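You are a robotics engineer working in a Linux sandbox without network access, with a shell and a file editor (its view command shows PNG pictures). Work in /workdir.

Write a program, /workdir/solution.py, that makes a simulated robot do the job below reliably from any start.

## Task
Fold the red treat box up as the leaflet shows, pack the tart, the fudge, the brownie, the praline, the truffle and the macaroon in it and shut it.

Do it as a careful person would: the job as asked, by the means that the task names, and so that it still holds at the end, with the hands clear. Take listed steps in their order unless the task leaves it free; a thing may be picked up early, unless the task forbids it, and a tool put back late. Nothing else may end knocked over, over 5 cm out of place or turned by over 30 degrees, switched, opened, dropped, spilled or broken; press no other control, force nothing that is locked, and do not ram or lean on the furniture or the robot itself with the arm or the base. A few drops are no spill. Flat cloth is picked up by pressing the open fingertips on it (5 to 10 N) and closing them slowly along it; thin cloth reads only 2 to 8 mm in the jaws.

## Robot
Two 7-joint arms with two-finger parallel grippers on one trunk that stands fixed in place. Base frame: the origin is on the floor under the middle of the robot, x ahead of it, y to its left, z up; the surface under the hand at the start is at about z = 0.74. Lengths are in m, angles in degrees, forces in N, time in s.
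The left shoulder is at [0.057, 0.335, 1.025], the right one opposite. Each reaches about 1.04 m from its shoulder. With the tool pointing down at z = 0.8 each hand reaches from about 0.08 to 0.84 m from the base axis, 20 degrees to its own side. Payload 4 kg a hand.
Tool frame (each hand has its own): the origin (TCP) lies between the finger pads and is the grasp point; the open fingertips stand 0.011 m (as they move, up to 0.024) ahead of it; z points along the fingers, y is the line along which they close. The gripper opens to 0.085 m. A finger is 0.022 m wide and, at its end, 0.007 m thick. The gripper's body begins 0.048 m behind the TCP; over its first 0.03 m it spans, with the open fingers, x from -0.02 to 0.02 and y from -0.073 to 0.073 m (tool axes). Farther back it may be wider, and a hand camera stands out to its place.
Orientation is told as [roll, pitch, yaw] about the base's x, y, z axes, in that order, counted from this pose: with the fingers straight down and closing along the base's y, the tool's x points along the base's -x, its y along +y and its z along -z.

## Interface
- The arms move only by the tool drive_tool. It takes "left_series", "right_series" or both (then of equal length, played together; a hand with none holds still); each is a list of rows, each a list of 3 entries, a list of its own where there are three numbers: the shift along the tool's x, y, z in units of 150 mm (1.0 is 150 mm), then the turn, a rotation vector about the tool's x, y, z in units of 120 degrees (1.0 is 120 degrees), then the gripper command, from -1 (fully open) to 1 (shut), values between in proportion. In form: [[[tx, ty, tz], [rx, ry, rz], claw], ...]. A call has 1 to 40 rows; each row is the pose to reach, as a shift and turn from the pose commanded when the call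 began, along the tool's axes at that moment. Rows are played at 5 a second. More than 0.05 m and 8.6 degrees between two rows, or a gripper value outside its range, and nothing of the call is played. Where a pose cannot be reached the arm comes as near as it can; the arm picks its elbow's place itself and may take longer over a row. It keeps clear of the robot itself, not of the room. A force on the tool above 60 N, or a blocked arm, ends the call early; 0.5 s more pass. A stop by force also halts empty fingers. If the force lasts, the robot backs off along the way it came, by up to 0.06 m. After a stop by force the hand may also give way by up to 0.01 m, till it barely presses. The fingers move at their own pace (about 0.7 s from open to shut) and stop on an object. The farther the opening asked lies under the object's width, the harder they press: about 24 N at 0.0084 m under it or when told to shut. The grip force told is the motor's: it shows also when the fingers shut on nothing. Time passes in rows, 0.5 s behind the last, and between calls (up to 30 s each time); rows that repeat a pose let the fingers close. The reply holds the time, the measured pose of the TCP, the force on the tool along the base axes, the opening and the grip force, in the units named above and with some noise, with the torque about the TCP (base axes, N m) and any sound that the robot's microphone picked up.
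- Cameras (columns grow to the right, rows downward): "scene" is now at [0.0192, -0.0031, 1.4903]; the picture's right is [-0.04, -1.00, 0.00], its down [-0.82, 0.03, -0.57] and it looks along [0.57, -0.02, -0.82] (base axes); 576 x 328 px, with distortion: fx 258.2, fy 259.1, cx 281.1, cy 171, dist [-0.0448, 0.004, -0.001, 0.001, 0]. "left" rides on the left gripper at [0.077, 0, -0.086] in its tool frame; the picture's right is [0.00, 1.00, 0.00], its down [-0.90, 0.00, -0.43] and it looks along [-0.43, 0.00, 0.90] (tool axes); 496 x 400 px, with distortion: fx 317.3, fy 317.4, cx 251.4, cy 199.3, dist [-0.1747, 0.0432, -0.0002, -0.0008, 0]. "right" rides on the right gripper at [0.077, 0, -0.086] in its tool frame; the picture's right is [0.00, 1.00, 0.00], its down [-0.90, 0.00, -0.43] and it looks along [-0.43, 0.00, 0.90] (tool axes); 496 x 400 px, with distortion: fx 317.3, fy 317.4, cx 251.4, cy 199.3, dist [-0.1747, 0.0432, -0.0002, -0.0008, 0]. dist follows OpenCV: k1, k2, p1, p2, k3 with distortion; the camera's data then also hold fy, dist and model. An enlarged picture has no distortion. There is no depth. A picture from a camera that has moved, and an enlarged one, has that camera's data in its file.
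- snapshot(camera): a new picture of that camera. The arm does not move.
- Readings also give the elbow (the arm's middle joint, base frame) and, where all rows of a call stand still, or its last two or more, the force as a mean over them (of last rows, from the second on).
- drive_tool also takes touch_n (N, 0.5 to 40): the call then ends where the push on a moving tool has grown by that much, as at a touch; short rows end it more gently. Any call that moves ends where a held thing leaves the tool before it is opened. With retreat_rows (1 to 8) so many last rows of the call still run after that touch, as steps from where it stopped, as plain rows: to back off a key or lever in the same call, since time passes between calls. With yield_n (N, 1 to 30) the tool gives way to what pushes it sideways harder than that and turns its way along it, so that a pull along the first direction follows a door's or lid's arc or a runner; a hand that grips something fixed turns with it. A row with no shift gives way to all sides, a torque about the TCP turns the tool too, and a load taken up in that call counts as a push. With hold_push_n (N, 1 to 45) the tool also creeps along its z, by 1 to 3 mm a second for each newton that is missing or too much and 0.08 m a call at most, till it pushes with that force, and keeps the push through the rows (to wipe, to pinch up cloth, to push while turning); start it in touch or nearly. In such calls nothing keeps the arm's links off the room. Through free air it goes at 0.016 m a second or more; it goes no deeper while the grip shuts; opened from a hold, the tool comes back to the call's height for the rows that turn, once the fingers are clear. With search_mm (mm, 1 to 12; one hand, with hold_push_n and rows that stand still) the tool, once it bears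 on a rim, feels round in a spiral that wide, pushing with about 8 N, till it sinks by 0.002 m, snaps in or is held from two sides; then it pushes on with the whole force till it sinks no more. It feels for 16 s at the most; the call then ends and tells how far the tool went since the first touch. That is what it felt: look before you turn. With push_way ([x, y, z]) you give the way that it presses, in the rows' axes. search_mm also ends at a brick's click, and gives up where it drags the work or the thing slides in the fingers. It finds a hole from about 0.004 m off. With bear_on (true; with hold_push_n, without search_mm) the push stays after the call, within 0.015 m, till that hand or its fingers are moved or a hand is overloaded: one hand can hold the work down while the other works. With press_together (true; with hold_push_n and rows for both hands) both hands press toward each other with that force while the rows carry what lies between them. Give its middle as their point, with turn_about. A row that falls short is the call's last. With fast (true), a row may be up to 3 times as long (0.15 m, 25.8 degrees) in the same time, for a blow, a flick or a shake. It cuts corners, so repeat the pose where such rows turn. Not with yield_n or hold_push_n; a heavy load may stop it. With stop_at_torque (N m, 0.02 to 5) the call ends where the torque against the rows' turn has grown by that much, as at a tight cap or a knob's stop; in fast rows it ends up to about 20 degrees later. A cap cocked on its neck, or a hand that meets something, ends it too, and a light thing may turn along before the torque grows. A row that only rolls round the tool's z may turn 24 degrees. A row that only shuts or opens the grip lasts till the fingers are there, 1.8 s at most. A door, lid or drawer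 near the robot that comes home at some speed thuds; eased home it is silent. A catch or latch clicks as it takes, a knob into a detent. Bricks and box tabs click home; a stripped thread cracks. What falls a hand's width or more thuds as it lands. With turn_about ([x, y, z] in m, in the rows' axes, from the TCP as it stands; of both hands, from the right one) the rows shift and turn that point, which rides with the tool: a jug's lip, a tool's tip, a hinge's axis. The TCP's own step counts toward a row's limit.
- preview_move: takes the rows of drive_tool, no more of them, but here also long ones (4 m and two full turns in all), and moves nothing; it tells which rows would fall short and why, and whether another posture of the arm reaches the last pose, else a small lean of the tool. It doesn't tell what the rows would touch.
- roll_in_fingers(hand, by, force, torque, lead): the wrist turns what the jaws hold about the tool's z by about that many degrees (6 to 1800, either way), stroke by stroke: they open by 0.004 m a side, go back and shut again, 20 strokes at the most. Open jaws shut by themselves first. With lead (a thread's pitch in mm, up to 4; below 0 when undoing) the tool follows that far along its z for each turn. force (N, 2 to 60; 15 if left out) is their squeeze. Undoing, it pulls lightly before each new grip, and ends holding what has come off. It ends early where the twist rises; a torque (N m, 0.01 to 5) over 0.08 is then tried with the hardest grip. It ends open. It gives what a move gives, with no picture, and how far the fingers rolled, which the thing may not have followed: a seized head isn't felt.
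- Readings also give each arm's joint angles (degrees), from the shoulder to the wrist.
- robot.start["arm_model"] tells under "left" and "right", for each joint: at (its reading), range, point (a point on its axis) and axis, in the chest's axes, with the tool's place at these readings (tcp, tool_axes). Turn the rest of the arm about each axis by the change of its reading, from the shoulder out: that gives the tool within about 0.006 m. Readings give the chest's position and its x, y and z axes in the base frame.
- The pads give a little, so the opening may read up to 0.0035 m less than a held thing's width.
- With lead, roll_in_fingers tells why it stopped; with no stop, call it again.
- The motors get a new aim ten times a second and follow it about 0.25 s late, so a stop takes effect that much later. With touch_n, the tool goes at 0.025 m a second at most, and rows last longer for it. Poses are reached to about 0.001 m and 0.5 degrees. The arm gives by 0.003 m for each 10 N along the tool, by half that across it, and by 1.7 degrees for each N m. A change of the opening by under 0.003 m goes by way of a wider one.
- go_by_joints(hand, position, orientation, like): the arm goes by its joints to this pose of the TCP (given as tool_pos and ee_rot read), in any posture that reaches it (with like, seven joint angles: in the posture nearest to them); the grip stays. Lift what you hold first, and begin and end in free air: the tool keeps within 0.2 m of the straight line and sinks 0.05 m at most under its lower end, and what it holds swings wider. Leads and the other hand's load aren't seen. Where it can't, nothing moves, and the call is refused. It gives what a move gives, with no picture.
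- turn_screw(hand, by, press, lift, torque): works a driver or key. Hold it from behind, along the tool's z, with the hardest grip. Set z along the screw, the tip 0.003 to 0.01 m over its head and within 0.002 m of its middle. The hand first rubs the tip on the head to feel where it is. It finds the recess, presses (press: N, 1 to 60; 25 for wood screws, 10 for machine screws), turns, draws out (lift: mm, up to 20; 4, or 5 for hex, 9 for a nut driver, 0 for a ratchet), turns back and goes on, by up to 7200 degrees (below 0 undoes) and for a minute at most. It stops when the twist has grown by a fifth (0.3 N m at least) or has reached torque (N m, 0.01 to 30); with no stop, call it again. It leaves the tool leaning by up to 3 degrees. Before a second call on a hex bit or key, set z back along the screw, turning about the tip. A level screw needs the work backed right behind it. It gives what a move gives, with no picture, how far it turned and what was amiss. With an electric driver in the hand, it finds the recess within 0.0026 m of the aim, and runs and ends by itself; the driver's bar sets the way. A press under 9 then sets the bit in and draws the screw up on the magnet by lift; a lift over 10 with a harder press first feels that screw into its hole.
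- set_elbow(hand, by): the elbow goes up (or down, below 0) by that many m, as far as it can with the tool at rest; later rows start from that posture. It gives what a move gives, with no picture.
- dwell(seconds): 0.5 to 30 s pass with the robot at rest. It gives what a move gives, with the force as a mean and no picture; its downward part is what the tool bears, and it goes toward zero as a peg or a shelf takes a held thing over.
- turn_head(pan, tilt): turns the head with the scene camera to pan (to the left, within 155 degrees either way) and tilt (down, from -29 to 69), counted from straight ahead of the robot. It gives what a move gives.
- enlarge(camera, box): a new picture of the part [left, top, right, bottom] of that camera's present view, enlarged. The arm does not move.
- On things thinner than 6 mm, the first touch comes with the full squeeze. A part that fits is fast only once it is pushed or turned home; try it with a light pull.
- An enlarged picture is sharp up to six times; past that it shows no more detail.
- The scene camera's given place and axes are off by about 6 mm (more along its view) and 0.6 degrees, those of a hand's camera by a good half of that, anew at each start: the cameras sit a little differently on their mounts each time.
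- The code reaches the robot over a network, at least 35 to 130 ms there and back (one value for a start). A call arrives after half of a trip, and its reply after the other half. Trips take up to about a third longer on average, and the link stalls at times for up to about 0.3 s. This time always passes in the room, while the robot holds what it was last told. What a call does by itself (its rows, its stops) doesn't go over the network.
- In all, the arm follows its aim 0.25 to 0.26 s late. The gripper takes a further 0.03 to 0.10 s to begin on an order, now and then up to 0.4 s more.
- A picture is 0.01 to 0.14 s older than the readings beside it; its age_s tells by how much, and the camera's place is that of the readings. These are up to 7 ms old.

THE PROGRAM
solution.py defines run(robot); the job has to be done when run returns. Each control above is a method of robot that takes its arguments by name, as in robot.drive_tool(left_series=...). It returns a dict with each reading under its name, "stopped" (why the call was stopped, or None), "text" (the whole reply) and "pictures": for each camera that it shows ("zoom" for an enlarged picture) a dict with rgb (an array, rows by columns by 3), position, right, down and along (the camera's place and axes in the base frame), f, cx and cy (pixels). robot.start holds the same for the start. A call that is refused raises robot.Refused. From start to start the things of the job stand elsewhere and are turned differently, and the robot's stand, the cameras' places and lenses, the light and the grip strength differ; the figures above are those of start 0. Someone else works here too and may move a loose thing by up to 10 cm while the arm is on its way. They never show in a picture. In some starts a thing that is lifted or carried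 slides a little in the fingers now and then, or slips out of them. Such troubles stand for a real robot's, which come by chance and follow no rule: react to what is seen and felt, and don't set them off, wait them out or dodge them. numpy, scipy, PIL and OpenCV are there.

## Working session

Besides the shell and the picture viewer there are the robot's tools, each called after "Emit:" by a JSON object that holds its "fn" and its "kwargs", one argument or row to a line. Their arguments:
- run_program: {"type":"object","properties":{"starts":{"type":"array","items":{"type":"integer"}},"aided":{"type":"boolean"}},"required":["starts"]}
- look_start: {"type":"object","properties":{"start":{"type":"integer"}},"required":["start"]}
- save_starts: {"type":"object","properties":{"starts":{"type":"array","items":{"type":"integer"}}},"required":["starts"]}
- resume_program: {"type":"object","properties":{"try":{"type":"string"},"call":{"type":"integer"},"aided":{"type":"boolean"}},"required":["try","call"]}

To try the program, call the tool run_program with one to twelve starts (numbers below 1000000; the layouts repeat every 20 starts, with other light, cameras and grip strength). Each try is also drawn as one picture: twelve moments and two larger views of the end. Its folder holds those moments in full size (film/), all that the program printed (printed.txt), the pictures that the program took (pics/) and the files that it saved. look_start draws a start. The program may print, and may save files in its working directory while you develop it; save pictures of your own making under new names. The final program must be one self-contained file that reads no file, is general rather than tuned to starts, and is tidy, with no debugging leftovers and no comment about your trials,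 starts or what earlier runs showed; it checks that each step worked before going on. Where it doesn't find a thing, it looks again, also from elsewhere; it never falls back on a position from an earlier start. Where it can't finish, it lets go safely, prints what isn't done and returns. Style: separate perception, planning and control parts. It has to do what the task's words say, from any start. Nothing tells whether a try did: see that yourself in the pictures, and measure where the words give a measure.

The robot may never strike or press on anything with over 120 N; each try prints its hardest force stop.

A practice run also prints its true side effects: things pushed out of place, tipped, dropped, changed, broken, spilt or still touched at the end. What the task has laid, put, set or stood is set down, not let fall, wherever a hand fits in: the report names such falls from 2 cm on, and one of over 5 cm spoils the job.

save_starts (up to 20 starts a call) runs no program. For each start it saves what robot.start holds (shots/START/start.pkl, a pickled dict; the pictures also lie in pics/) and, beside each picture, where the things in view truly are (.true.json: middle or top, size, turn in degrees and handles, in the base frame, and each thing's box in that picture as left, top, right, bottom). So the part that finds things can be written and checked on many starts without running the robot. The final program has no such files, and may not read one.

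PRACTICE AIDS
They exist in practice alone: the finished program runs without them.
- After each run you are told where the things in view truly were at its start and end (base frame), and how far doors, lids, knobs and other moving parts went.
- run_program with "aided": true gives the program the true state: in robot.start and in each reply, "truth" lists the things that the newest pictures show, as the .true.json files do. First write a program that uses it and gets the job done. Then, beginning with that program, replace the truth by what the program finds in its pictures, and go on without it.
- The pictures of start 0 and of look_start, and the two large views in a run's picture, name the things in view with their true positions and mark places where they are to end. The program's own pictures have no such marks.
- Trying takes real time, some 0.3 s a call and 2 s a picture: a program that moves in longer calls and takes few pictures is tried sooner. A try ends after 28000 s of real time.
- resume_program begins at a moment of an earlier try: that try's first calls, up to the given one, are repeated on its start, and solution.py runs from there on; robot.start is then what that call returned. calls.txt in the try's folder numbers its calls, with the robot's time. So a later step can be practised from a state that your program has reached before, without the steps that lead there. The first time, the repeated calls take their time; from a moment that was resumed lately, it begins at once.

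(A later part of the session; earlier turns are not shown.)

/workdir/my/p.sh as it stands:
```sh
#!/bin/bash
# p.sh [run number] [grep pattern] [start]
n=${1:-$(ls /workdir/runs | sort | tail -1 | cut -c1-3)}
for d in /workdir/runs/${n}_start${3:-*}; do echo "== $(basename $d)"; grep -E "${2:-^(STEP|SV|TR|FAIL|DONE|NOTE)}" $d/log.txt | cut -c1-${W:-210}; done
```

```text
truly, at the start (base frame, m): red treat box middle [0.507, -0.091, 0.741], turned 152.0 degrees; tart middle [0.516, 0.358, 0.749], turned -73.0 degrees; red treat box inside top [0.506, -0.093, 0.743], turned 152.0 degrees; fudge middle [0.674, 0.292, 0.749], turned -149.0 degrees; brownie middle [0.608, 0.173, 0.749], turned 109.0 degrees; praline middle [0.44, 0.219, 0.748], turned -169.0 degrees; truffle middle [0.734, 0.188, 0.753], turned 169.0 degrees; macaroon middle [0.422, 0.338, 0.752], turned 120.0 degrees; red treat box right side middle [0.402, -0.036, 0.741], turned to 0.0 degrees (shut 90.0, open 0.0); red treat box back wall middle [0.449, -0.201, 0.741], turned to -0.0 degrees (shut 90.0, open 0.0); red treat box right back ear middle [0.344, -0.144, 0.741], turned to 0.0 degrees (shut 90.0, open 0.0); red treat box front wall middle [0.565, 0.019, 0.741], turned to -0.0 degrees (shut 90.0, open 0.0); red treat box right front ear middle [0.459, 0.073, 0.741], turned to -0.0 degrees (shut 90.0, open 0.0); red treat box wall top middle [0.579, 0.046, 0.741], turned to -0.0 degrees (shut 90.0, open 0.0); red treat box left side middle [0.612, -0.147, 0.741], turned to -0.0 degrees (shut 90.0, open 0.0); red treat box inner wall middle [0.594, 0.073, 0.741], turned to -0.0 degrees (shut 90.0, open 0.0)
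truly, at the end (base frame, m): red treat box middle [0.522, -0.057, 0.741], turned 179.0 degrees; tart middle [0.471, -0.033, 0.752], turned -74.0 degrees; red treat box inside top [0.522, -0.059, 0.743], turned 179.0 degrees; fudge middle [0.468, -0.091, 0.752], turned 179.0 degrees; brownie middle [0.524, -0.03, 0.752], turned 89.0 degrees; praline middle [0.577, -0.034, 0.751], turned -170.0 degrees; truffle middle [0.574, -0.094, 0.756], turned 169.0 degrees; macaroon middle [0.521, -0.091, 0.755], turned 119.0 degrees; red treat box wall top middle [0.523, 0.036, 0.797], turned to 83.3 degrees (shut 90.0, open 0.0); red treat box front wall middle [0.523, 0.04, 0.769], turned to 89.5 degrees (shut 90.0, open 0.0); red treat box lid flap middle [0.523, 0.028, 0.779], turned to 88.7 degrees (shut 90.0, open 0.0); red treat box inner wall middle [0.523, 0.033, 0.77], turned to 95.9 degrees (shut 90.0, open 0.0); red treat box left front ear middle [0.585, 0.036, 0.769], turned to 89.6 degrees (shut 90.0, open 0.0); red treat box right lid wing middle [0.435, -0.059, 0.777], turned to 89.4 degrees (shut 90.0, open 0.0); red treat box right side middle [0.43, -0.056, 0.769], turned to 89.5 degrees (shut 90.0, open 0.0); red treat box lid middle [0.522, -0.064, 0.799], turned to 90.8 degrees (shut 90.0, open 0.0)
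truly, parts that move: red treat box right side turns from 90 (shut) to 0 (open) degrees: 0 at the start, 0 to 158.5 on the way, 89.5 at the end; red treat box back wall turns from 90 (shut) to 0 (open) degrees: -0 at the start, -0.1 to 90.5 on the way, 87.6 at the end; red treat box right back ear turns from 90 (shut) to 0 (open) degrees: 0 at the start, -69 to 162.4 on the way, 89.5 at the end; red treat box front wall turns from 90 (shut) to 0 (open) degrees: -0 at the start, -0.1 to 90.5 on the way, 89.5 at the end; red treat box right front ear turns from 90 (shut) to 0 (open) degrees: -0 at the start, -69.1 to 162.7 on the way, 89.6 at the end; red treat box wall top turns from 90 (shut) to 0 (open) degrees: -0 at the start, -0.3 to 92.9 on the way, 83.3 at the end; red treat box left side turns from 90 (shut) to 0 (open) degrees: -0 at the start, -0 to 159.6 on the way, 88.8 at the end; red treat box inner wall turns from 90 (shut) to 0 (open) degrees: -0 at the start, -0 to 109.3 on the way, 95.9 at the end

start 33: the program ran to its end; ended at 544 s after 334 calls; force stops 0; side effects: none; picture: runs/055_start33/film.png
truly, at the start (base frame, m): red treat box middle [0.416, -0.112, 0.741], turned -163.0 degrees; tart middle [0.362, 0.128, 0.749], turned -61.0 degrees; red treat box inside top [0.416, -0.113, 0.743], turned -163.0 degrees; fudge middle [0.394, 0.351, 0.749], turned 64.0 degrees; brownie middle [0.332, 0.207, 0.749], turned 86.0 degrees; praline middle [0.455, 0.156, 0.748], turned 147.0 degrees; truffle middle [0.527, 0.245, 0.753], turned 43.0 degrees; macaroon middle [0.541, 0.163, 0.752], turned 62.0 degrees; red treat box front wall middle [0.379, 0.007, 0.741], turned to -0.0 degrees (shut 90.0, open 0.0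); red treat box wall top middle [0.37, 0.037, 0.741], turned to -0.0 degrees (shut 90.0, open 0.0); red treat box inner wall middle [0.361, 0.066, 0.741], turned to -0.0 degrees (shut 90.0, open 0.0); red treat box right front ear middle [0.266, -0.029, 0.741], turned to -0.0 degrees (shut 90.0, open 0.0); red treat box left front ear middle [0.494, 0.04, 0.741], turned to -0.0 degrees (shut 90.0, open 0.0); red treat box right side middle [0.302, -0.147, 0.741], turned to 0.0 degrees (shut 90.0, open 0.0); red treat box left side middle [0.53, -0.077, 0.741], turned to 0.0 degrees (shut 90.0, open 0.0); red treat box back wall middle [0.452, -0.231, 0.741], turned to -0.0 degrees (shut 90.0, open 0.0)
truly, at the end (base frame, m): red treat box middle [0.452, -0.122, 0.741], turned -177.0 degrees; tart middle [0.398, -0.099, 0.752], turned -58.0 degrees; red treat box inside top [0.452, -0.123, 0.743], turned -177.0 degrees; fudge middle [0.402, -0.16, 0.752], turned 3.0 degrees; brownie middle [0.45, -0.098, 0.752], turned 93.0 degrees; praline middle [0.506, -0.097, 0.751], turned 150.0 degrees; truffle middle [0.511, -0.16, 0.756], turned 46.0 degrees; macaroon middle [0.456, -0.157, 0.755], turned 65.0 degrees; red treat box wall top middle [0.446, -0.028, 0.797], turned to 80.2 degrees (shut 90.0, open 0.0); red treat box front wall middle [0.446, -0.025, 0.769], turned to 89.6 degrees (shut 90.0, open 0.0); red treat box right front ear middle [0.384, -0.032, 0.769], turned to 89.6 degrees (shut 90.0, open 0.0); red treat box lid flap middle [0.447, -0.037, 0.776], turned to 88.2 degrees (shut 90.0, open 0.0); red treat box inner wall middle [0.447, -0.032, 0.771], turned to 98.9 degrees (shut 90.0, open 0.0); red treat box left front ear middle [0.509, -0.025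, 0.769], turned to 89.6 degrees (shut 90.0, open 0.0); red treat box right back ear middle [0.395, -0.218, 0.769], turned to 89.5 degrees (shut 90.0, open 0.0); red treat box back wall middle [0.457, -0.219, 0.769], turned to 87.6 degrees (shut 90.0, open 0.0)
truly, parts that move: red treat box front wall turns from 90 (shut) to 0 (open) degrees: -0 at the start, -0 to 90.5 on the way, 89.6 at the end; red treat box wall top turns from 90 (shut) to 0 (open) degrees: -0 at the start, -0.3 to 96.5 on the way, 80.2 at the end; red treat box inner wall turns from 90 (shut) to 0 (open) degrees: -0 at the start, -0 to 109.3 on the way, 98.9 at the end; red treat box right front ear turns from 90 (shut) to 0 (open) degrees: -0 at the start, -69.3 to 161.4 on the way, 89.6 at the end; red treat box left front ear turns from 90 (shut) to 0 (open) degrees: -0 at the start, -72.9 to 162.1 on the way, 89.6 at the end; red treat box right side turns from 90 (shut) to 0 (open) degrees: 0 at the start, 0 to 158.5 on the way, 88.7 at the end; red treat box left side turns from 90 (shut) to 0 (open) degrees: 0 at the start, 0 to 159.7 on the way, 88.7 at the end; red treat box back wall turns from 90 (shut) to 0 (open) degrees: -0 at the start, -0.4 to 90.5 on the way, 87.6 at the end

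start 34: the program ran to its end; ended at 594 s after 350 calls; force stops 0; side effects: none; picture: runs/055_start34/film.png
truly, at the start (base frame, m): red treat box middle [0.404, -0.222, 0.741], turned -171.0 degrees; tart middle [0.553, 0.09, 0.749], turned 165.0 degrees; red treat box inside top [0.404, -0.224, 0.743], turned -171.0 degrees; fudge middle [0.326, 0.269, 0.749], turned 20.0 degrees; brownie middle [0.441, 0.135, 0.749], turned -101.0 degrees; praline middle [0.315, 0.196, 0.748], turned 144.0 degrees; truffle middle [0.564, 0.168, 0.753], turned 66.0 degrees; macaroon middle [0.35, 0.069, 0.752], turned 36.0 degrees; red treat box left side middle [0.521, -0.204, 0.741], turned to 0.0 degrees (shut 90.0, open 0.0); red treat box left front ear middle [0.502, -0.083, 0.741], turned to -0.0 degrees (shut 90.0, open 0.0); red treat box front wall middle [0.385, -0.099, 0.741], turned to -0.0 degrees (shut 90.0, open 0.0); red treat box wall top middle [0.38, -0.069, 0.741], turned to -0.0 degrees (shut 90.0, open 0.0); red treat box left back ear middle [0.54, -0.325, 0.741], turned to 0.0 degrees (shut 90.0, open 0.0); red treat box inner wall middle [0.375, -0.039, 0.741], turned to -0.0 degrees (shut 90.0, open 0.0); red treat box back wall middle [0.423, -0.345, 0.741], turned to -0.0 degrees (shut 90.0, open 0.0); box leaflet middle [0.806, -0.233, 0.873], turned -81.0 degrees
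truly, at the end (base frame, m): red treat box middle [0.435, -0.135, 0.741], turned -178.0 degrees; tart middle [0.382, -0.113, 0.752], turned 167.0 degrees; red treat box inside top [0.436, -0.136, 0.743], turned -178.0 degrees; fudge middle [0.385, -0.173, 0.752], turned 2.0 degrees; brownie middle [0.436, -0.107, 0.752], turned -88.0 degrees; praline middle [0.489, -0.111, 0.751], turned 146.0 degrees; truffle middle [0.489, -0.171, 0.756], turned 68.0 degrees; macaroon middle [0.434, -0.169, 0.755], turned 38.0 degrees; red treat box wall top middle [0.432, -0.041, 0.797], turned to 78.6 degrees (shut 90.0, open 0.0); red treat box right back ear middle [0.377, -0.231, 0.769], turned to 89.5 degrees (shut 90.0, open 0.0); red treat box back wall middle [0.439, -0.232, 0.769], turned to 87.6 degrees (shut 90.0, open 0.0); red treat box front wall middle [0.432, -0.038, 0.769], turned to 89.6 degrees (shut 90.0, open 0.0); red treat box right front ear middle [0.37, -0.044, 0.769], turned to 89.6 degrees (shut 90.0, open 0.0); red treat box inner wall middle [0.432, -0.045, 0.771], turned to 100.5 degrees (shut 90.0, open 0.0); red treat box lid flap middle [0.432, -0.05, 0.776], turned to 88.3 degrees (shut 90.0, open 0.0); red treat box left front ear middle [0.494, -0.039, 0.769], turned to 89.6 degrees (shut 90.0, open 0.0)
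truly, parts that move: red treat box left side turns from 90 (shut) to 0 (open) degrees: 0 at the start, 0 to 159 on the way, 88.7 at the end; red treat box left front ear turns from 90 (shut) to 0 (open) degrees: -0 at the start, -71 to 160.1 on the way, 89.6 at the end; red treat box front wall turns from 90 (shut) to 0 (open) degrees: -0 at the start, -0 to 90.5 on the way, 89.6 at the end; red treat box wall top turns from 90 (shut) to 0 (open) degrees: -0 at the start, -0.2 to 80.3 on the way, 78.6 at the end; red treat box left back ear turns from 90 (shut) to 0 (open) degrees: 0 at the start, -70.9 to 163.5 on the way, 89.5 at the end; red treat box inner wall turns from 90 (shut) to 0 (open) degrees: -0 at the start, -0 to 121.4 on the way, 100.5 at the end; red treat box back wall turns from 90 (shut) to 0 (open) degrees: -0 at the start, -0.1 to 90.5 on the way, 87.6 at the end; red treat box right lid wing turns from 90 (shut) to 0 (open) degrees: 0 at the start, 0 to 154.8 on the way, 91.5 at the end

start 37: the program ran to its end; ended at 544 s after 367 calls; force stops 0; side effects: none; picture: runs/055_start37/film.png
truly, at the start (base frame, m): red treat box middle [0.527, -0.206, 0.741], turned -180.0 degrees; tart middle [0.404, 0.087, 0.749], turned 153.0 degrees; red treat box inside top [0.528, -0.208, 0.743], turned -180.0 degrees; fudge middle [0.56, 0.177, 0.749], turned -145.0 degrees; brownie middle [0.401, 0.225, 0.749], turned -163.0 degrees; praline middle [0.539, 0.277, 0.748], turned 130.0 degrees; truffle middle [0.619, 0.058, 0.753], turned -115.0 degrees; macaroon middle [0.625, 0.31, 0.752], turned 7.0 degrees; red treat box right front ear middle [0.408, -0.084, 0.741], turned to -0.0 degrees (shut 90.0, open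 0.0); red treat box front wall middle [0.527, -0.082, 0.741], turned to -0.0 degrees (shut 90.0, open 0.0); red treat box right side middle [0.408, -0.207, 0.741], turned to 0.0 degrees (shut 90.0, open 0.0); red treat box wall top middle [0.527, -0.051, 0.741], turned to -0.0 degrees (shut 90.0, open 0.0); red treat box inner wall middle [0.526, -0.021, 0.741], turned to -0.0 degrees (shut 90.0, open 0.0); red treat box left front ear middle [0.646, -0.083, 0.741], turned to -0.0 degrees (shut 90.0, open 0.0); red treat box right back ear middle [0.409, -0.329, 0.741], turned to 0.0 degrees (shut 90.0, open 0.0); red treat box left side middle [0.647, -0.205, 0.741], turned to 0.0 degrees (shut 90.0, open 0.0)
truly, at the end (base frame, m): red treat box middle [0.491, -0.102, 0.741], turned 179.0 degrees; tart middle [0.439, -0.077, 0.752], turned 154.0 degrees; red treat box inside top [0.491, -0.104, 0.743], turned 179.0 degrees; fudge middle [0.439, -0.137, 0.752], turned 179.0 degrees; brownie middle [0.493, -0.075, 0.752], turned 180.0 degrees; praline middle [0.544, -0.08, 0.751], turned 129.0 degrees; truffle middle [0.757, -0.328, 0.756], turned -147.0 degrees; macaroon middle [0.625, 0.31, 0.752], turned 7.0 degrees; red treat box lid flap middle [0.488, -0.383, 0.901], turned to 78.0 degrees (shut 90.0, open 0.0); red treat box right lid wing middle [0.402, -0.307, 0.847], turned to 90.2 degrees (shut 90.0, open 0.0); red treat box lid middle [0.489, -0.318, 0.827], turned to -0.6 degrees (shut 90.0, open 0.0); red treat box left lid wing middle [0.576, -0.309, 0.847], turned to 89.4 degrees (shut 90.0, open 0.0); red treat box wall top middle [0.492, -0.009, 0.797], turned to 81.2 degrees (shut 90.0, open 0.0); red treat box front wall middle [0.492, -0.006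, 0.769], turned to 89.6 degrees (shut 90.0, open 0.0); red treat box inner wall middle [0.492, -0.013, 0.77], turned to 97.9 degrees (shut 90.0, open 0.0); red treat box right back ear middle [0.427, -0.198, 0.77], turned to 84.3 degrees (shut 90.0, open 0.0)
truly, parts that move: red treat box right front ear turns from 90 (shut) to 0 (open) degrees: -0 at the start, -69.1 to 163.6 on the way, 89.6 at the end; red treat box front wall turns from 90 (shut) to 0 (open) degrees: -0 at the start, -0.1 to 90.5 on the way, 89.6 at the end; red treat box right side turns from 90 (shut) to 0 (open) degrees: 0 at the start, 0 to 158.4 on the way, 88.8 at the end; red treat box wall top turns from 90 (shut) to 0 (open) degrees: -0 at the start, -0.2 to 96.9 on the way, 81.2 at the end; red treat box inner wall turns from 90 (shut) to 0 (open) degrees: -0 at the start, -0 to 109.3 on the way, 97.9 at the end; red treat box left front ear turns from 90 (shut) to 0 (open) degrees: -0 at the start, -71.3 to 161.2 on the way, 89.6 at the end; red treat box right back ear turns from 90 (shut) to 0 (open) degrees: 0 at the start, -69 to 161.5 on the way, 84.3 at the end; red treat box left side turns from 90 (shut) to 0 (open) degrees: 0 at the start, 0 to 159.2 on the way, 89.3 at the end

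start 38: the program ran to its end; ended at 534 s after 323 calls; force stops 0; side effects: none; picture: runs/055_start38/film.png
truly, at the start (base frame, m): red treat box middle [0.605, -0.155, 0.741], turned -173.0 degrees; tart middle [0.768, 0.087, 0.749], turned 4.0 degrees; red treat box inside top [0.605, -0.156, 0.743], turned -173.0 degrees; fudge middle [0.638, 0.177, 0.749], turned 63.0 degrees; brownie middle [0.629, 0.271, 0.749], turned 29.0 degrees; praline middle [0.463, 0.261, 0.748], turned 153.0 degrees; truffle middle [0.567, 0.156, 0.753], turned -159.0 degrees; macaroon middle [0.485, 0.104, 0.752], turned 45.0 degrees; red treat box right side middle [0.487, -0.17, 0.741], turned to 0.0 degrees (shut 90.0, open 0.0); red treat box right front ear middle [0.472, -0.048, 0.741], turned to -0.0 degrees (shut 90.0, open 0.0); red treat box right back ear middle [0.503, -0.291, 0.741], turned to 0.0 degrees (shut 90.0, open 0.0); red treat box inner wall middle [0.582, 0.029, 0.741], turned to -0.0 degrees (shut 90.0, open 0.0); red treat box front wall middle [0.59, -0.031, 0.741], turned to -0.0 degrees (shut 90.0, open 0.0); red treat box wall top middle [0.586, -0.001, 0.741], turned to -0.0 degrees (shut 90.0, open 0.0); red treat box back wall middle [0.621, -0.278, 0.741], turned to -0.0 degrees (shut 90.0, open 0.0); red treat box right lid wing middle [0.529, -0.413, 0.741], turned to 0.0 degrees (shut 90.0, open 0.0)
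truly, at the end (base frame, m): red treat box middle [0.538, -0.06, 0.741], turned -179.0 degrees; tart middle [0.487, -0.038, 0.752], turned 15.0 degrees; red treat box inside top [0.538, -0.061, 0.743], turned -179.0 degrees; fudge middle [0.487, -0.097, 0.752], turned 0.0 degrees; brownie middle [0.538, -0.034, 0.752], turned 1.0 degrees; praline middle [0.591, -0.035, 0.751], turned 155.0 degrees; truffle middle [0.593, -0.094, 0.756], turned -157.0 degrees; macaroon middle [0.538, -0.096, 0.755], turned 47.0 degrees; red treat box wall top middle [0.537, 0.034, 0.797], turned to 81.1 degrees (shut 90.0, open 0.0); red treat box front wall middle [0.537, 0.037, 0.769], turned to 89.6 degrees (shut 90.0, open 0.0); red treat box lid flap middle [0.537, 0.026, 0.777], turned to 88.4 degrees (shut 90.0, open 0.0); red treat box inner wall middle [0.537, 0.03, 0.77], turned to 98.1 degrees (shut 90.0, open 0.0); red treat box left front ear middle [0.599, 0.035, 0.769], turned to 89.6 degrees (shut 90.0, open 0.0); red treat box right lid wing middle [0.451, -0.064, 0.777], turned to 90.1 degrees (shut 90.0, open 0.0); red treat box right side middle [0.446, -0.061, 0.769], turned to 89.5 degrees (shut 90.0, open 0.0); red treat box lid middle [0.538, -0.067, 0.798], turned to 91.2 degrees (shut 90.0, open 0.0)
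truly, parts that move: red treat box right side turns from 90 (shut) to 0 (open) degrees: 0 at the start, 0 to 158.4 on the way, 89.5 at the end; red treat box right front ear turns from 90 (shut) to 0 (open) degrees: -0 at the start, -68.2 to 161.3 on the way, 89.6 at the end; red treat box right back ear turns from 90 (shut) to 0 (open) degrees: 0 at the start, -68.1 to 161.1 on the way, 89.5 at the end; red treat box inner wall turns from 90 (shut) to 0 (open) degrees: -0 at the start, -0 to 109.6 on the way, 98.1 at the end; red treat box front wall turns from 90 (shut) to 0 (open) degrees: -0 at the start, -0 to 90.5 on the way, 89.6 at the end; red treat box wall top turns from 90 (shut) to 0 (open) degrees: -0 at the start, -0.3 to 96.9 on the way, 81.1 at the end; red treat box back wall turns from 90 (shut) to 0 (open) degrees: -0 at the start, -0.1 to 90.5 on the way, 87.6 at the end; red treat box right lid wing turns from 90 (shut) to 0 (open) degrees: 0 at the start, 0 to 153.3 on the way, 90.1 at the end

start 39: the program ran to its end; ended at 552 s after 334 calls; force stops 0; side effects: none; picture: runs/055_start39/film.png
truly, at the start (base frame, m): red treat box middle [0.45, -0.196, 0.741], turned -175.0 degrees; tart middle [0.289, 0.074, 0.749], turned 139.0 degrees; red treat box inside top [0.45, -0.198, 0.743], turned -175.0 degrees; fudge middle [0.551, 0.22, 0.749], turned -76.0 degrees; brownie middle [0.433, 0.107, 0.749], turned 61.0 degrees; praline middle [0.347, 0.179, 0.748], turned 87.0 degrees; truffle middle [0.259, 0.207, 0.753], turned -161.0 degrees; macaroon middle [0.377, 0.265, 0.752], turned -106.0 degrees; red treat box left front ear middle [0.557, -0.063, 0.741], turned to -0.0 degrees (shut 90.0,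 open 0.0); red treat box left side middle [0.568, -0.185, 0.741], turned to 0.0 degrees (shut 90.0, open 0.0); red treat box front wall middle [0.439, -0.072, 0.741], turned to -0.0 degrees (shut 90.0, open 0.0); red treat box wall top middle [0.436, -0.041, 0.741], turned to -0.0 degrees (shut 90.0, open 0.0); red treat box inner wall middle [0.433, -0.011, 0.741], turned to -0.0 degrees (shut 90.0, open 0.0); box leaflet middle [0.759, -0.26, 0.873], turned -95.0 degrees; red treat box left back ear middle [0.579, -0.307, 0.741], turned to 0.0 degrees (shut 90.0, open 0.0); red treat box back wall middle [0.461, -0.32, 0.741], turned to -0.0 degrees (shut 90.0, open 0.0)
truly, at the end (base frame, m): red treat box middle [0.433, -0.144, 0.741], turned -180.0 degrees; tart middle [0.38, -0.122, 0.752], turned 139.0 degrees; red treat box inside top [0.433, -0.145, 0.743], turned -180.0 degrees; fudge middle [0.378, -0.183, 0.752], turned 0.0 degrees; brownie middle [0.431, -0.116, 0.752], turned 90.0 degrees; praline middle [0.486, -0.122, 0.751], turned 87.0 degrees; truffle middle [0.484, -0.184, 0.756], turned -161.0 degrees; macaroon middle [0.431, -0.18, 0.755], turned -106.0 degrees; red treat box right back ear middle [0.371, -0.237, 0.769], turned to 89.5 degrees (shut 90.0, open 0.0); red treat box back wall middle [0.433, -0.241, 0.769], turned to 87.6 degrees (shut 90.0, open 0.0); red treat box wall top middle [0.432, -0.05, 0.797], turned to 82.1 degrees (shut 90.0, open 0.0); red treat box front wall middle [0.432, -0.047, 0.769], turned to 89.5 degrees (shut 90.0, open 0.0); red treat box left back ear middle [0.496, -0.237, 0.769], turned to 89.5 degrees (shut 90.0, open 0.0); red treat box right front ear middle [0.37, -0.05, 0.769], turned to 89.6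 degrees (shut 90.0, open 0.0); red treat box lid flap middle [0.432, -0.058, 0.777], turned to 88.3 degrees (shut 90.0, open 0.0); red treat box inner wall middle [0.432, -0.054, 0.77], turned to 97.1 degrees (shut 90.0, open 0.0)
truly, parts that move: red treat box left front ear turns from 90 (shut) to 0 (open) degrees: -0 at the start, -72.6 to 162.6 on the way, 89.6 at the end; red treat box left side turns from 90 (shut) to 0 (open) degrees: 0 at the start, 0 to 159.5 on the way, 89 at the end; red treat box front wall turns from 90 (shut) to 0 (open) degrees: -0 at the start, -0 to 90.5 on the way, 89.5 at the end; red treat box wall top turns from 90 (shut) to 0 (open) degrees: -0 at the start, -0.2 to 97 on the way, 82.1 at the end; red treat box inner wall turns from 90 (shut) to 0 (open) degrees: -0 at the start, -0 to 109 on the way, 97.1 at the end; red treat box left back ear turns from 90 (shut) to 0 (open) degrees: 0 at the start, -72.6 to 162.2 on the way, 89.5 at the end; red treat box back wall turns from 90 (shut) to 0 (open) degrees: -0 at the start, -0.1 to 90.5 on the way, 87.6 at the end; red treat box right lid wing turns from 90 (shut) to 0 (open) degrees: 0 at the start, 0 to 153.1 on the way, 89.9 at the end
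```

```bash
cd /workdir; cp -r src my/src_055; my/p.sh 055 '^(FAIL|DONE|NOTE red)' | cut -c1-330; cat my/q.sh
```

```text
== 055_start20
NOTE red beyond 0.0
DONE t545 at 526,-100,740 -0.3
== 055_start22
NOTE red beyond 0.0
DONE t553 at 441,-138,740 -0.8
== 055_start27
FAIL try Failure('stopped in row 3 (right hand): the force on the tool passed its limit at 60 N (the readings are from after the  drag:1256 <- slide_blank:1239 J 24,36,-8,124,3,8,-33 -36,34,-22,140,4,3,15
FAIL try Failure('the truffle is not to be seen') pack_treat:1606 <- pack:1623 J -15,37,-34,68,20,80,-18 -69,54,-30,86,-0,70,-46
FAIL try Failure('the truffle is not to be seen') pack_treat:1606 <- pack:1623 J -18,40,-45,68,28,82,-23 -82,19,-60,96,17,74,19
FAIL try Failure('the truffle is not to be seen') pack_treat:1606 <- pack:1623 J -21,42,-50,67,31,84,-25 -82,19,-60,96,17,75,18
FAIL end Failure('the truffle is not to be seen') pack_treat:1606 <- pack:1623 <- attempt:1192 <- attempt:1196 J -45,14,-63,102,13,73,-22 -82,19,-60,96,17,75,18
== 055_start28
NOTE red beyond 0.0
DONE t538 at 516,-80,740 1.6
== 055_start29
NOTE red beyond 0.0
DONE t572 at 450,-127,740 0.0
== 055_start31
NOTE red beyond 0.0
DONE t533 at 466,-114,740 2.1
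== 055_start32
NOTE red beyond 0.0
DONE t545 at 522,-57,740 -0.7
== 055_start33
NOTE red beyond 0.0
DONE t543 at 453,-123,740 3.0
== 055_start34
NOTE red beyond 0.0
DONE t593 at 438,-136,740 2.1
== 055_start37
FAIL try Failure('the truffle is not to be seen') pack_treat:1606 <- pack:1623 J -16,38,-38,67,23,81,-19 -50,53,-18,83,-15,68,-46
FAIL try Failure('the truffle is not to be seen') pack_treat:1606 <- pack:1623 J -19,41,-46,67,28,83,-23 -65,13,-36,97,8,73,28
FAIL try Failure('the truffle is not to be seen') pack_treat:1606 <- pack:1623 J -21,42,-50,67,31,84,-25 -64,13,-35,97,8,73,28
FAIL end Failure('the truffle is not to be seen') pack_treat:1606 <- pack:1623 <- attempt:1192 <- attempt:1196 J -44,14,-63,101,13,73,-22 -66,13,-37,97,8,73,27
== 055_start38
NOTE red beyond 0.0
DONE t534 at 538,-62,740 0.9
== 055_start39
NOTE red beyond 0.0
DONE t552 at 434,-145,740 0.2
#!/bin/bash
# compact packing log
/workdir/my/p.sh $1 . $2 | sed -n '/^==/p;/STEP pack/,/^==/p' | sed -E 's/\| .*box\(/box(/; s/R\([^)]*\)F\([^)]*\)//; s/ bw=.* ag / ag /; s/stopped in row . \(left hand\): the force on.*/TOUCH/' | cut -c1-150 | grep -v "^  \(look_from\|approach\)"
```

```bash
cd /workdir; my/q.sh 055 27 | awk '/NOTE pick/{n++} n>=4' | head -70
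```

```text
NOTE pick pitch 0 yaw -21 gap 24 at (239,82) slot (0,27,0)
  pick #288 t449 L(-157,253,74)F(1,0,-0)w55.9g0  box(-1,0,-0) stops so far: 1, the hardest at 60 N
  touch #289 t452 L(-154,256,1)F(0,-0,-0)w55.9g0  box(-1,0,-0) stops so far: 1, the hardest at 60 N
  pick #290 t454 L(-156,253,3)F(0,1,0)w38.4g1  box(-1,0,-0) stops so far: 1, the hardest at 60 N
  carry_in #291 t457 L(1,27,76)F(-0,-0,-0)w38.6g1  box(-1,0,-0) stops so far: 1, the hardest at 60 N
SV44 #292 moved(-0,0,0.0) err(-1,0,-0.1) ag 0.90/297 pics 1 cpu 0.4
  touch #293 t461 L(-2,28,4)F(0,1,2)w38.6g1  box(-1,0,-0) stops so far: 1, the hardest at 60 N
  put #294 t462 L(-2,28,3)F(1,1,-0)w49.0g0  box(-1,0,-0) stops so far: 1, the hardest at 60 N
TR45 #296 left brownie=True err brow(-2,-0,-3) true(2,27,12) cpu 0.0
SV46 #298 moved(0,-0,-0.0) err(-1,0,-0.1) ag 0.91/325 pics 1 cpu 0.4
TR47 #299 left praline=True err pral(0,0) true(-9,401,8) cpu 0.0
NOTE pick pitch 0 yaw 0 gap 61 at (385,229) slot (53,24,0)
  pick #300 t469 L(-9,401,72)F(-1,1,0)w61.3g0  box(-1,0,-0) stops so far: 1, the hardest at 60 N
  touch #301 t472 L(-9,402,4)F(0,0,0)w61.3g0  box(-1,0,-0) stops so far: 1, the hardest at 60 N
  pick #302 t474 L(-9,402,4)F(0,0,0)w47.5g7  box(-1,0,-0) stops so far: 1, the hardest at 60 N
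  carry_in #303 t478 L(54,25,75)F(0,1,0)w47.5g7  box(-1,0,-0) stops so far: 1, the hardest at 60 N
SV48 #304 moved(0,0,0.0) err(-1,0,-0.1) ag 0.90/306 pics 1 cpu 0.4
  touch #305 t482 L(53,23,5)F(-1,-0,1)w47.5g7  box(-1,0,-0) stops so far: 1, the hardest at 60 N stopped in row 2 (left hand): the forc
  put #306 t483 L(53,23,6)F(1,0,0)w53.6g0  box(-1,0,-0) stops so far: 1, the hardest at 60 N
TR49 #308 left praline=True err pral(-2,-0) true(53,23,11) cpu 0.0
SV50 #310 moved(-0,-0,-0.0) err(-1,0,-0.1) ag 0.90/325 pics 1 cpu 0.4
TR51 #311 left truffle=True err truf(1,0) true(190,397,13) cpu 0.0
NOTE pick pitch 0 yaw 0 gap 249 at (585,225) slot (53,-35,0)
  pick #312 t490 L(192,396,74)F(1,-1,-1)w46.5g0  box(-1,0,-0) stops so far: 1, the hardest at 60 N
  touch #313 t494 L(191,396,4)F(-0,-1,-0)w46.5g0  box(-1,0,-0) stops so far: 1, the hardest at 60 N
  pick #314 t495 L(191,397,3)F(-1,-0,-1)w31.8g5  box(-1,0,-0) stops so far: 1, the hardest at 60 N
  carry_in #315 t497 L(157,295,41)F(-1,-1,-0)w29.3g0  box(-1,0,-0) stops so far: 1, the hardest at 60 N stopped in row 7 (left hand): the held th
  put #316 t498 L(159,299,41)F(1,1,1)w38.3g0  box(-1,0,-0) stops so far: 1, the hardest at 60 N
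TR52 #318 left truffle=False err  true(184,359,16) cpu 0.0
TR53 #322 scene truffle=False err maca(-1,-2) true(184,359,16) cpu 0.2
TR54 #322 left truffle=False err maca(5,2) true(184,359,16) cpu 0.2
TR55 #322 scene truffle=False err maca(-1,-1) true(184,359,16) cpu 0.2
TR56 #326 scene truffle=False err maca(-1,-2) true(184,359,16) cpu 0.2
TR57 #326 left truffle=False err maca(3,-3) true(184,359,16) cpu 0.2
TR58 #326 scene truffle=False err maca(-1,-1) true(184,359,16) cpu 0.2
TR59 #330 scene truffle=False err maca(-1,-2) true(184,359,16) cpu 0.2
TR60 #330 left truffle=False err  true(184,359,16) cpu 0.1
TR61 #330 scene truffle=False err maca(-1,-1) true(184,359,16) cpu 0.2
TR62 #334 scene truffle=False err maca(-1,-2) true(184,359,16) cpu 0.2
TR63 #334 left truffle=False err maca(10,-4) true(184,359,16) cpu 0.2
TR64 #334 scene truffle=False err maca(-1,-1) true(184,359,16) cpu 0.2
TR65 #338 scene truffle=False err maca(-1,-2) true(184,359,16) cpu 0.2
TR66 #338 left truffle=False err maca(9,1) true(184,359,16) cpu 0.2
TR67 #338 scene truffle=False err maca(-1,-1) true(184,359,16) cpu 0.2
FAIL try Failure('the truffle is not to be seen') pack_treat:1606 <- pack:1623 J -15,37,-34,68,20,80,-18 -69,54,-30,86,-0,70,-46
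  withdraw #339 t517 L(201,474,292)F(-1,-1,1)w85.3g0  box(-1,0,-0) stops so far: 1, the hardest at 60 N
  withdraw #340 t519 L(7,461,269)F(1,1,0)  box(-1,0,-0) stops so far: 1, the hardest at 60 N
  withdraw #341 t520 L(8,461,269)F(-0,-0,-0)  box(-1,0,-0) stops so far: 1, the hardest at 60 N
  withdraw #342 t524 L(8,461,268)F(-1,-0,0)  box(-1,0,-0) stops so far: 1, the hardest at 60 N
SV68 #346 moved(-0,-0,-0.0) err(-0,1,-0.1) ag 0.88/468 pics 2 cpu 0.6
TR69 #350 scene truffle=False err maca(-1,-2) true(184,359,16) cpu 0.2
TR70 #350 left truffle=False err maca(6,3) true(184,359,16) cpu 0.1
TR71 #350 scene truffle=False err maca(-1,-1) true(184,359,16) cpu 0.2
TR72 #354 scene truffle=False err maca(-1,-2) true(184,359,16) cpu 0.2
TR73 #354 left truffle=False err maca(4,-3) true(184,359,16) cpu 0.1
TR74 #354 scene truffle=False err maca(-1,-1) true(184,359,16) cpu 0.2
TR75 #358 scene truffle=False err maca(-1,-2) true(184,359,16) cpu 0.2
TR76 #358 left truffle=False err  true(184,359,16) cpu 0.1
TR77 #358 scene truffle=False err maca(-2,-1) true(184,359,16) cpu 0.2
TR78 #362 scene truffle=False err maca(-1,-2) true(184,359,16) cpu 0.2
TR79 #362 left truffle=False err maca(10,-3) true(184,359,16) cpu 0.2
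TR80 #362 scene truffle=False err maca(-1,-1) true(184,359,16) cpu 0.2
TR81 #366 scene truffle=False err maca(-1,-2) true(184,359,16) cpu 0.2
TR82 #366 left truffle=False err maca(8,1) true(184,359,16) cpu 0.2
TR83 #366 scene truffle=False err maca(-1,-1) true(184,359,16) cpu 0.2
FAIL try Failure('the truffle is not to be seen') pack_treat:1606 <- pack:1623 J -18,40,-45,68,28,82,-23 -82,19,-60,96,17,74,19
  withdraw #367 t547 L(206,471,288)F(-0,0,-1)w85.2g0  box(-0,1,-0) stops so far: 1, the hardest at 60 N
  withdraw #368 t549 L(7,461,273)F(-0,0,-1)  box(-0,1,-0) stops so far: 1, the hardest at 60 N
  withdraw #369 t550 L(8,461,272)F(0,0,-1)  box(-0,1,-0) stops so far: 1, the hardest at 60 N
  withdraw #370 t551 L(8,461,273)F(-0,-1,-1)  box(-0,1,-0) stops so far: 1, the hardest at 60 N
```

```bash
cd /workdir; my/q.sh 055 37 | awk '/NOTE pick/{n++} n>=5' | head -50; cat runs/055_start37/printed.txt runs/055_start27/printed.txt
```

```text
NOTE pick pitch 0 yaw 0 gap 14 at (619,57) slot (53,-35,0)
  pick #281 t454 L(126,160,73)F(1,0,-0)w45.9g0  box(-1,1,-1)
  touch #282 t458 L(126,162,2)F(0,1,1)w45.9g0  box(-1,1,-1)
  pick #283 t459 L(126,161,3)F(-0,-1,-1)w33.0g8  box(-1,1,-1)
  carry_in #284 t462 L(67,-0,75)F(-1,-2,1)w29.3g0  box(-1,1,-1) stopped in row 11 (left hand): the held thing left the tool; the comma
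  put #285 t464 L(69,3,74)F(-1,1,0)w38.0g0  box(-1,1,-1)
TR47 #287 left truffle=False err  true(267,-223,16) cpu 0.0
TR48 #291 scene truffle=False err maca(-6,-4) true(267,-223,16) cpu 0.2
TR49 #291 left truffle=False err  true(267,-223,16) cpu 0.1
TR50 #291 scene truffle=False err maca(-5,-4) true(267,-223,16) cpu 0.2
TR51 #295 scene truffle=False err  true(267,-223,16) cpu 0.2
TR52 #295 left truffle=False err  true(267,-223,16) cpu 0.1
TR53 #295 scene truffle=False err  true(267,-223,16) cpu 0.2
TR54 #299 scene truffle=False err maca(-6,-4) true(267,-223,16) cpu 0.2
TR55 #299 left truffle=False err  true(267,-223,16) cpu 0.1
TR56 #299 scene truffle=False err maca(-5,-4) true(267,-223,16) cpu 0.2
TR57 #303 scene truffle=False err maca(-6,-4) true(267,-223,16) cpu 0.2
TR58 #303 left truffle=False err maca(-1,-7) true(267,-223,16) cpu 0.2
TR59 #303 scene truffle=False err maca(-5,-4) true(267,-223,16) cpu 0.2
TR60 #307 scene truffle=False err maca(-6,-5) true(267,-223,16) cpu 0.2
TR61 #307 left truffle=False err maca(-0,-1) true(267,-223,16) cpu 0.2
TR62 #307 scene truffle=False err maca(-5,-5) true(267,-223,16) cpu 0.2
FAIL try Failure('the truffle is not to be seen') pack_treat:1606 <- pack:1623 J -16,38,-38,67,23,81,-19 -50,53,-18,83,-15,68,-46
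  withdraw #308 t484 L(105,405,290)F(0,0,0)w85.1g0  box(-1,1,-1)
  withdraw #309 t486 L(-94,392,269)F(0,0,1)  box(-1,1,-1)
  withdraw #310 t488 L(-94,392,269)F(-0,0,0)  box(-1,1,-1)
  withdraw #311 t491 L(-94,392,269)F(-0,-0,0)  box(-1,1,-1)
SV63 #315 moved(-1,-1,0.0) err(0,2,-0.7) ag 0.86/446 pics 2 cpu 0.6
TR64 #319 scene truffle=False err maca(-6,-5) true(268,-223,16) cpu 0.2
TR65 #319 left truffle=False err  true(268,-223,16) cpu 0.1
TR66 #319 scene truffle=False err maca(-6,-4) true(268,-223,16) cpu 0.2
TR67 #323 scene truffle=False err  true(268,-223,16) cpu 0.2
TR68 #323 left truffle=False err  true(268,-223,16) cpu 0.1
TR69 #323 scene truffle=False err  true(268,-223,16) cpu 0.2
TR70 #327 scene truffle=False err maca(-6,-4) true(268,-223,16) cpu 0.2
TR71 #327 left truffle=False err  true(268,-223,16) cpu 0.2
TR72 #327 scene truffle=False err maca(-6,-4) true(268,-223,16) cpu 0.2
TR73 #331 scene truffle=False err maca(-6,-5) true(268,-223,16) cpu 0.2
TR74 #331 left truffle=False err maca(-1,-6) true(268,-223,16) cpu 0.2
TR75 #331 scene truffle=False err maca(-5,-4) true(268,-223,16) cpu 0.2
TR76 #335 scene truffle=False err maca(-6,-4) true(268,-223,16) cpu 0.2
TR77 #335 left truffle=False err maca(0,-1) true(268,-223,16) cpu 0.2
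TR78 #335 scene truffle=False err maca(-5,-4) true(268,-223,16) cpu 0.2
FAIL try Failure('the truffle is not to be seen') pack_treat:1606 <- pack:1623 J -19,41,-46,67,28,83,-23 -65,13,-36,97,8,73,28
  withdraw #336 t516 L(105,403,290)F(-0,1,0)w85.2g0  box(0,2,-1)
  withdraw #337 t518 L(-92,393,271)F(-0,-0,-1)  box(0,2,-1)
  withdraw #338 t519 L(-92,393,271)F(0,0,0)  box(0,2,-1)
  withdraw #339 t520 L(-92,393,271)F(0,0,-0)  box(0,2,-1)
SV79 #343 moved(0,0,-0.1) err(0,1,-0.6) ag 0.88/422 pics 2 cpu 0.6
TR80 #347 scene truffle=False err maca(-6,-5) true(268,-223,16) cpu 0.2
```

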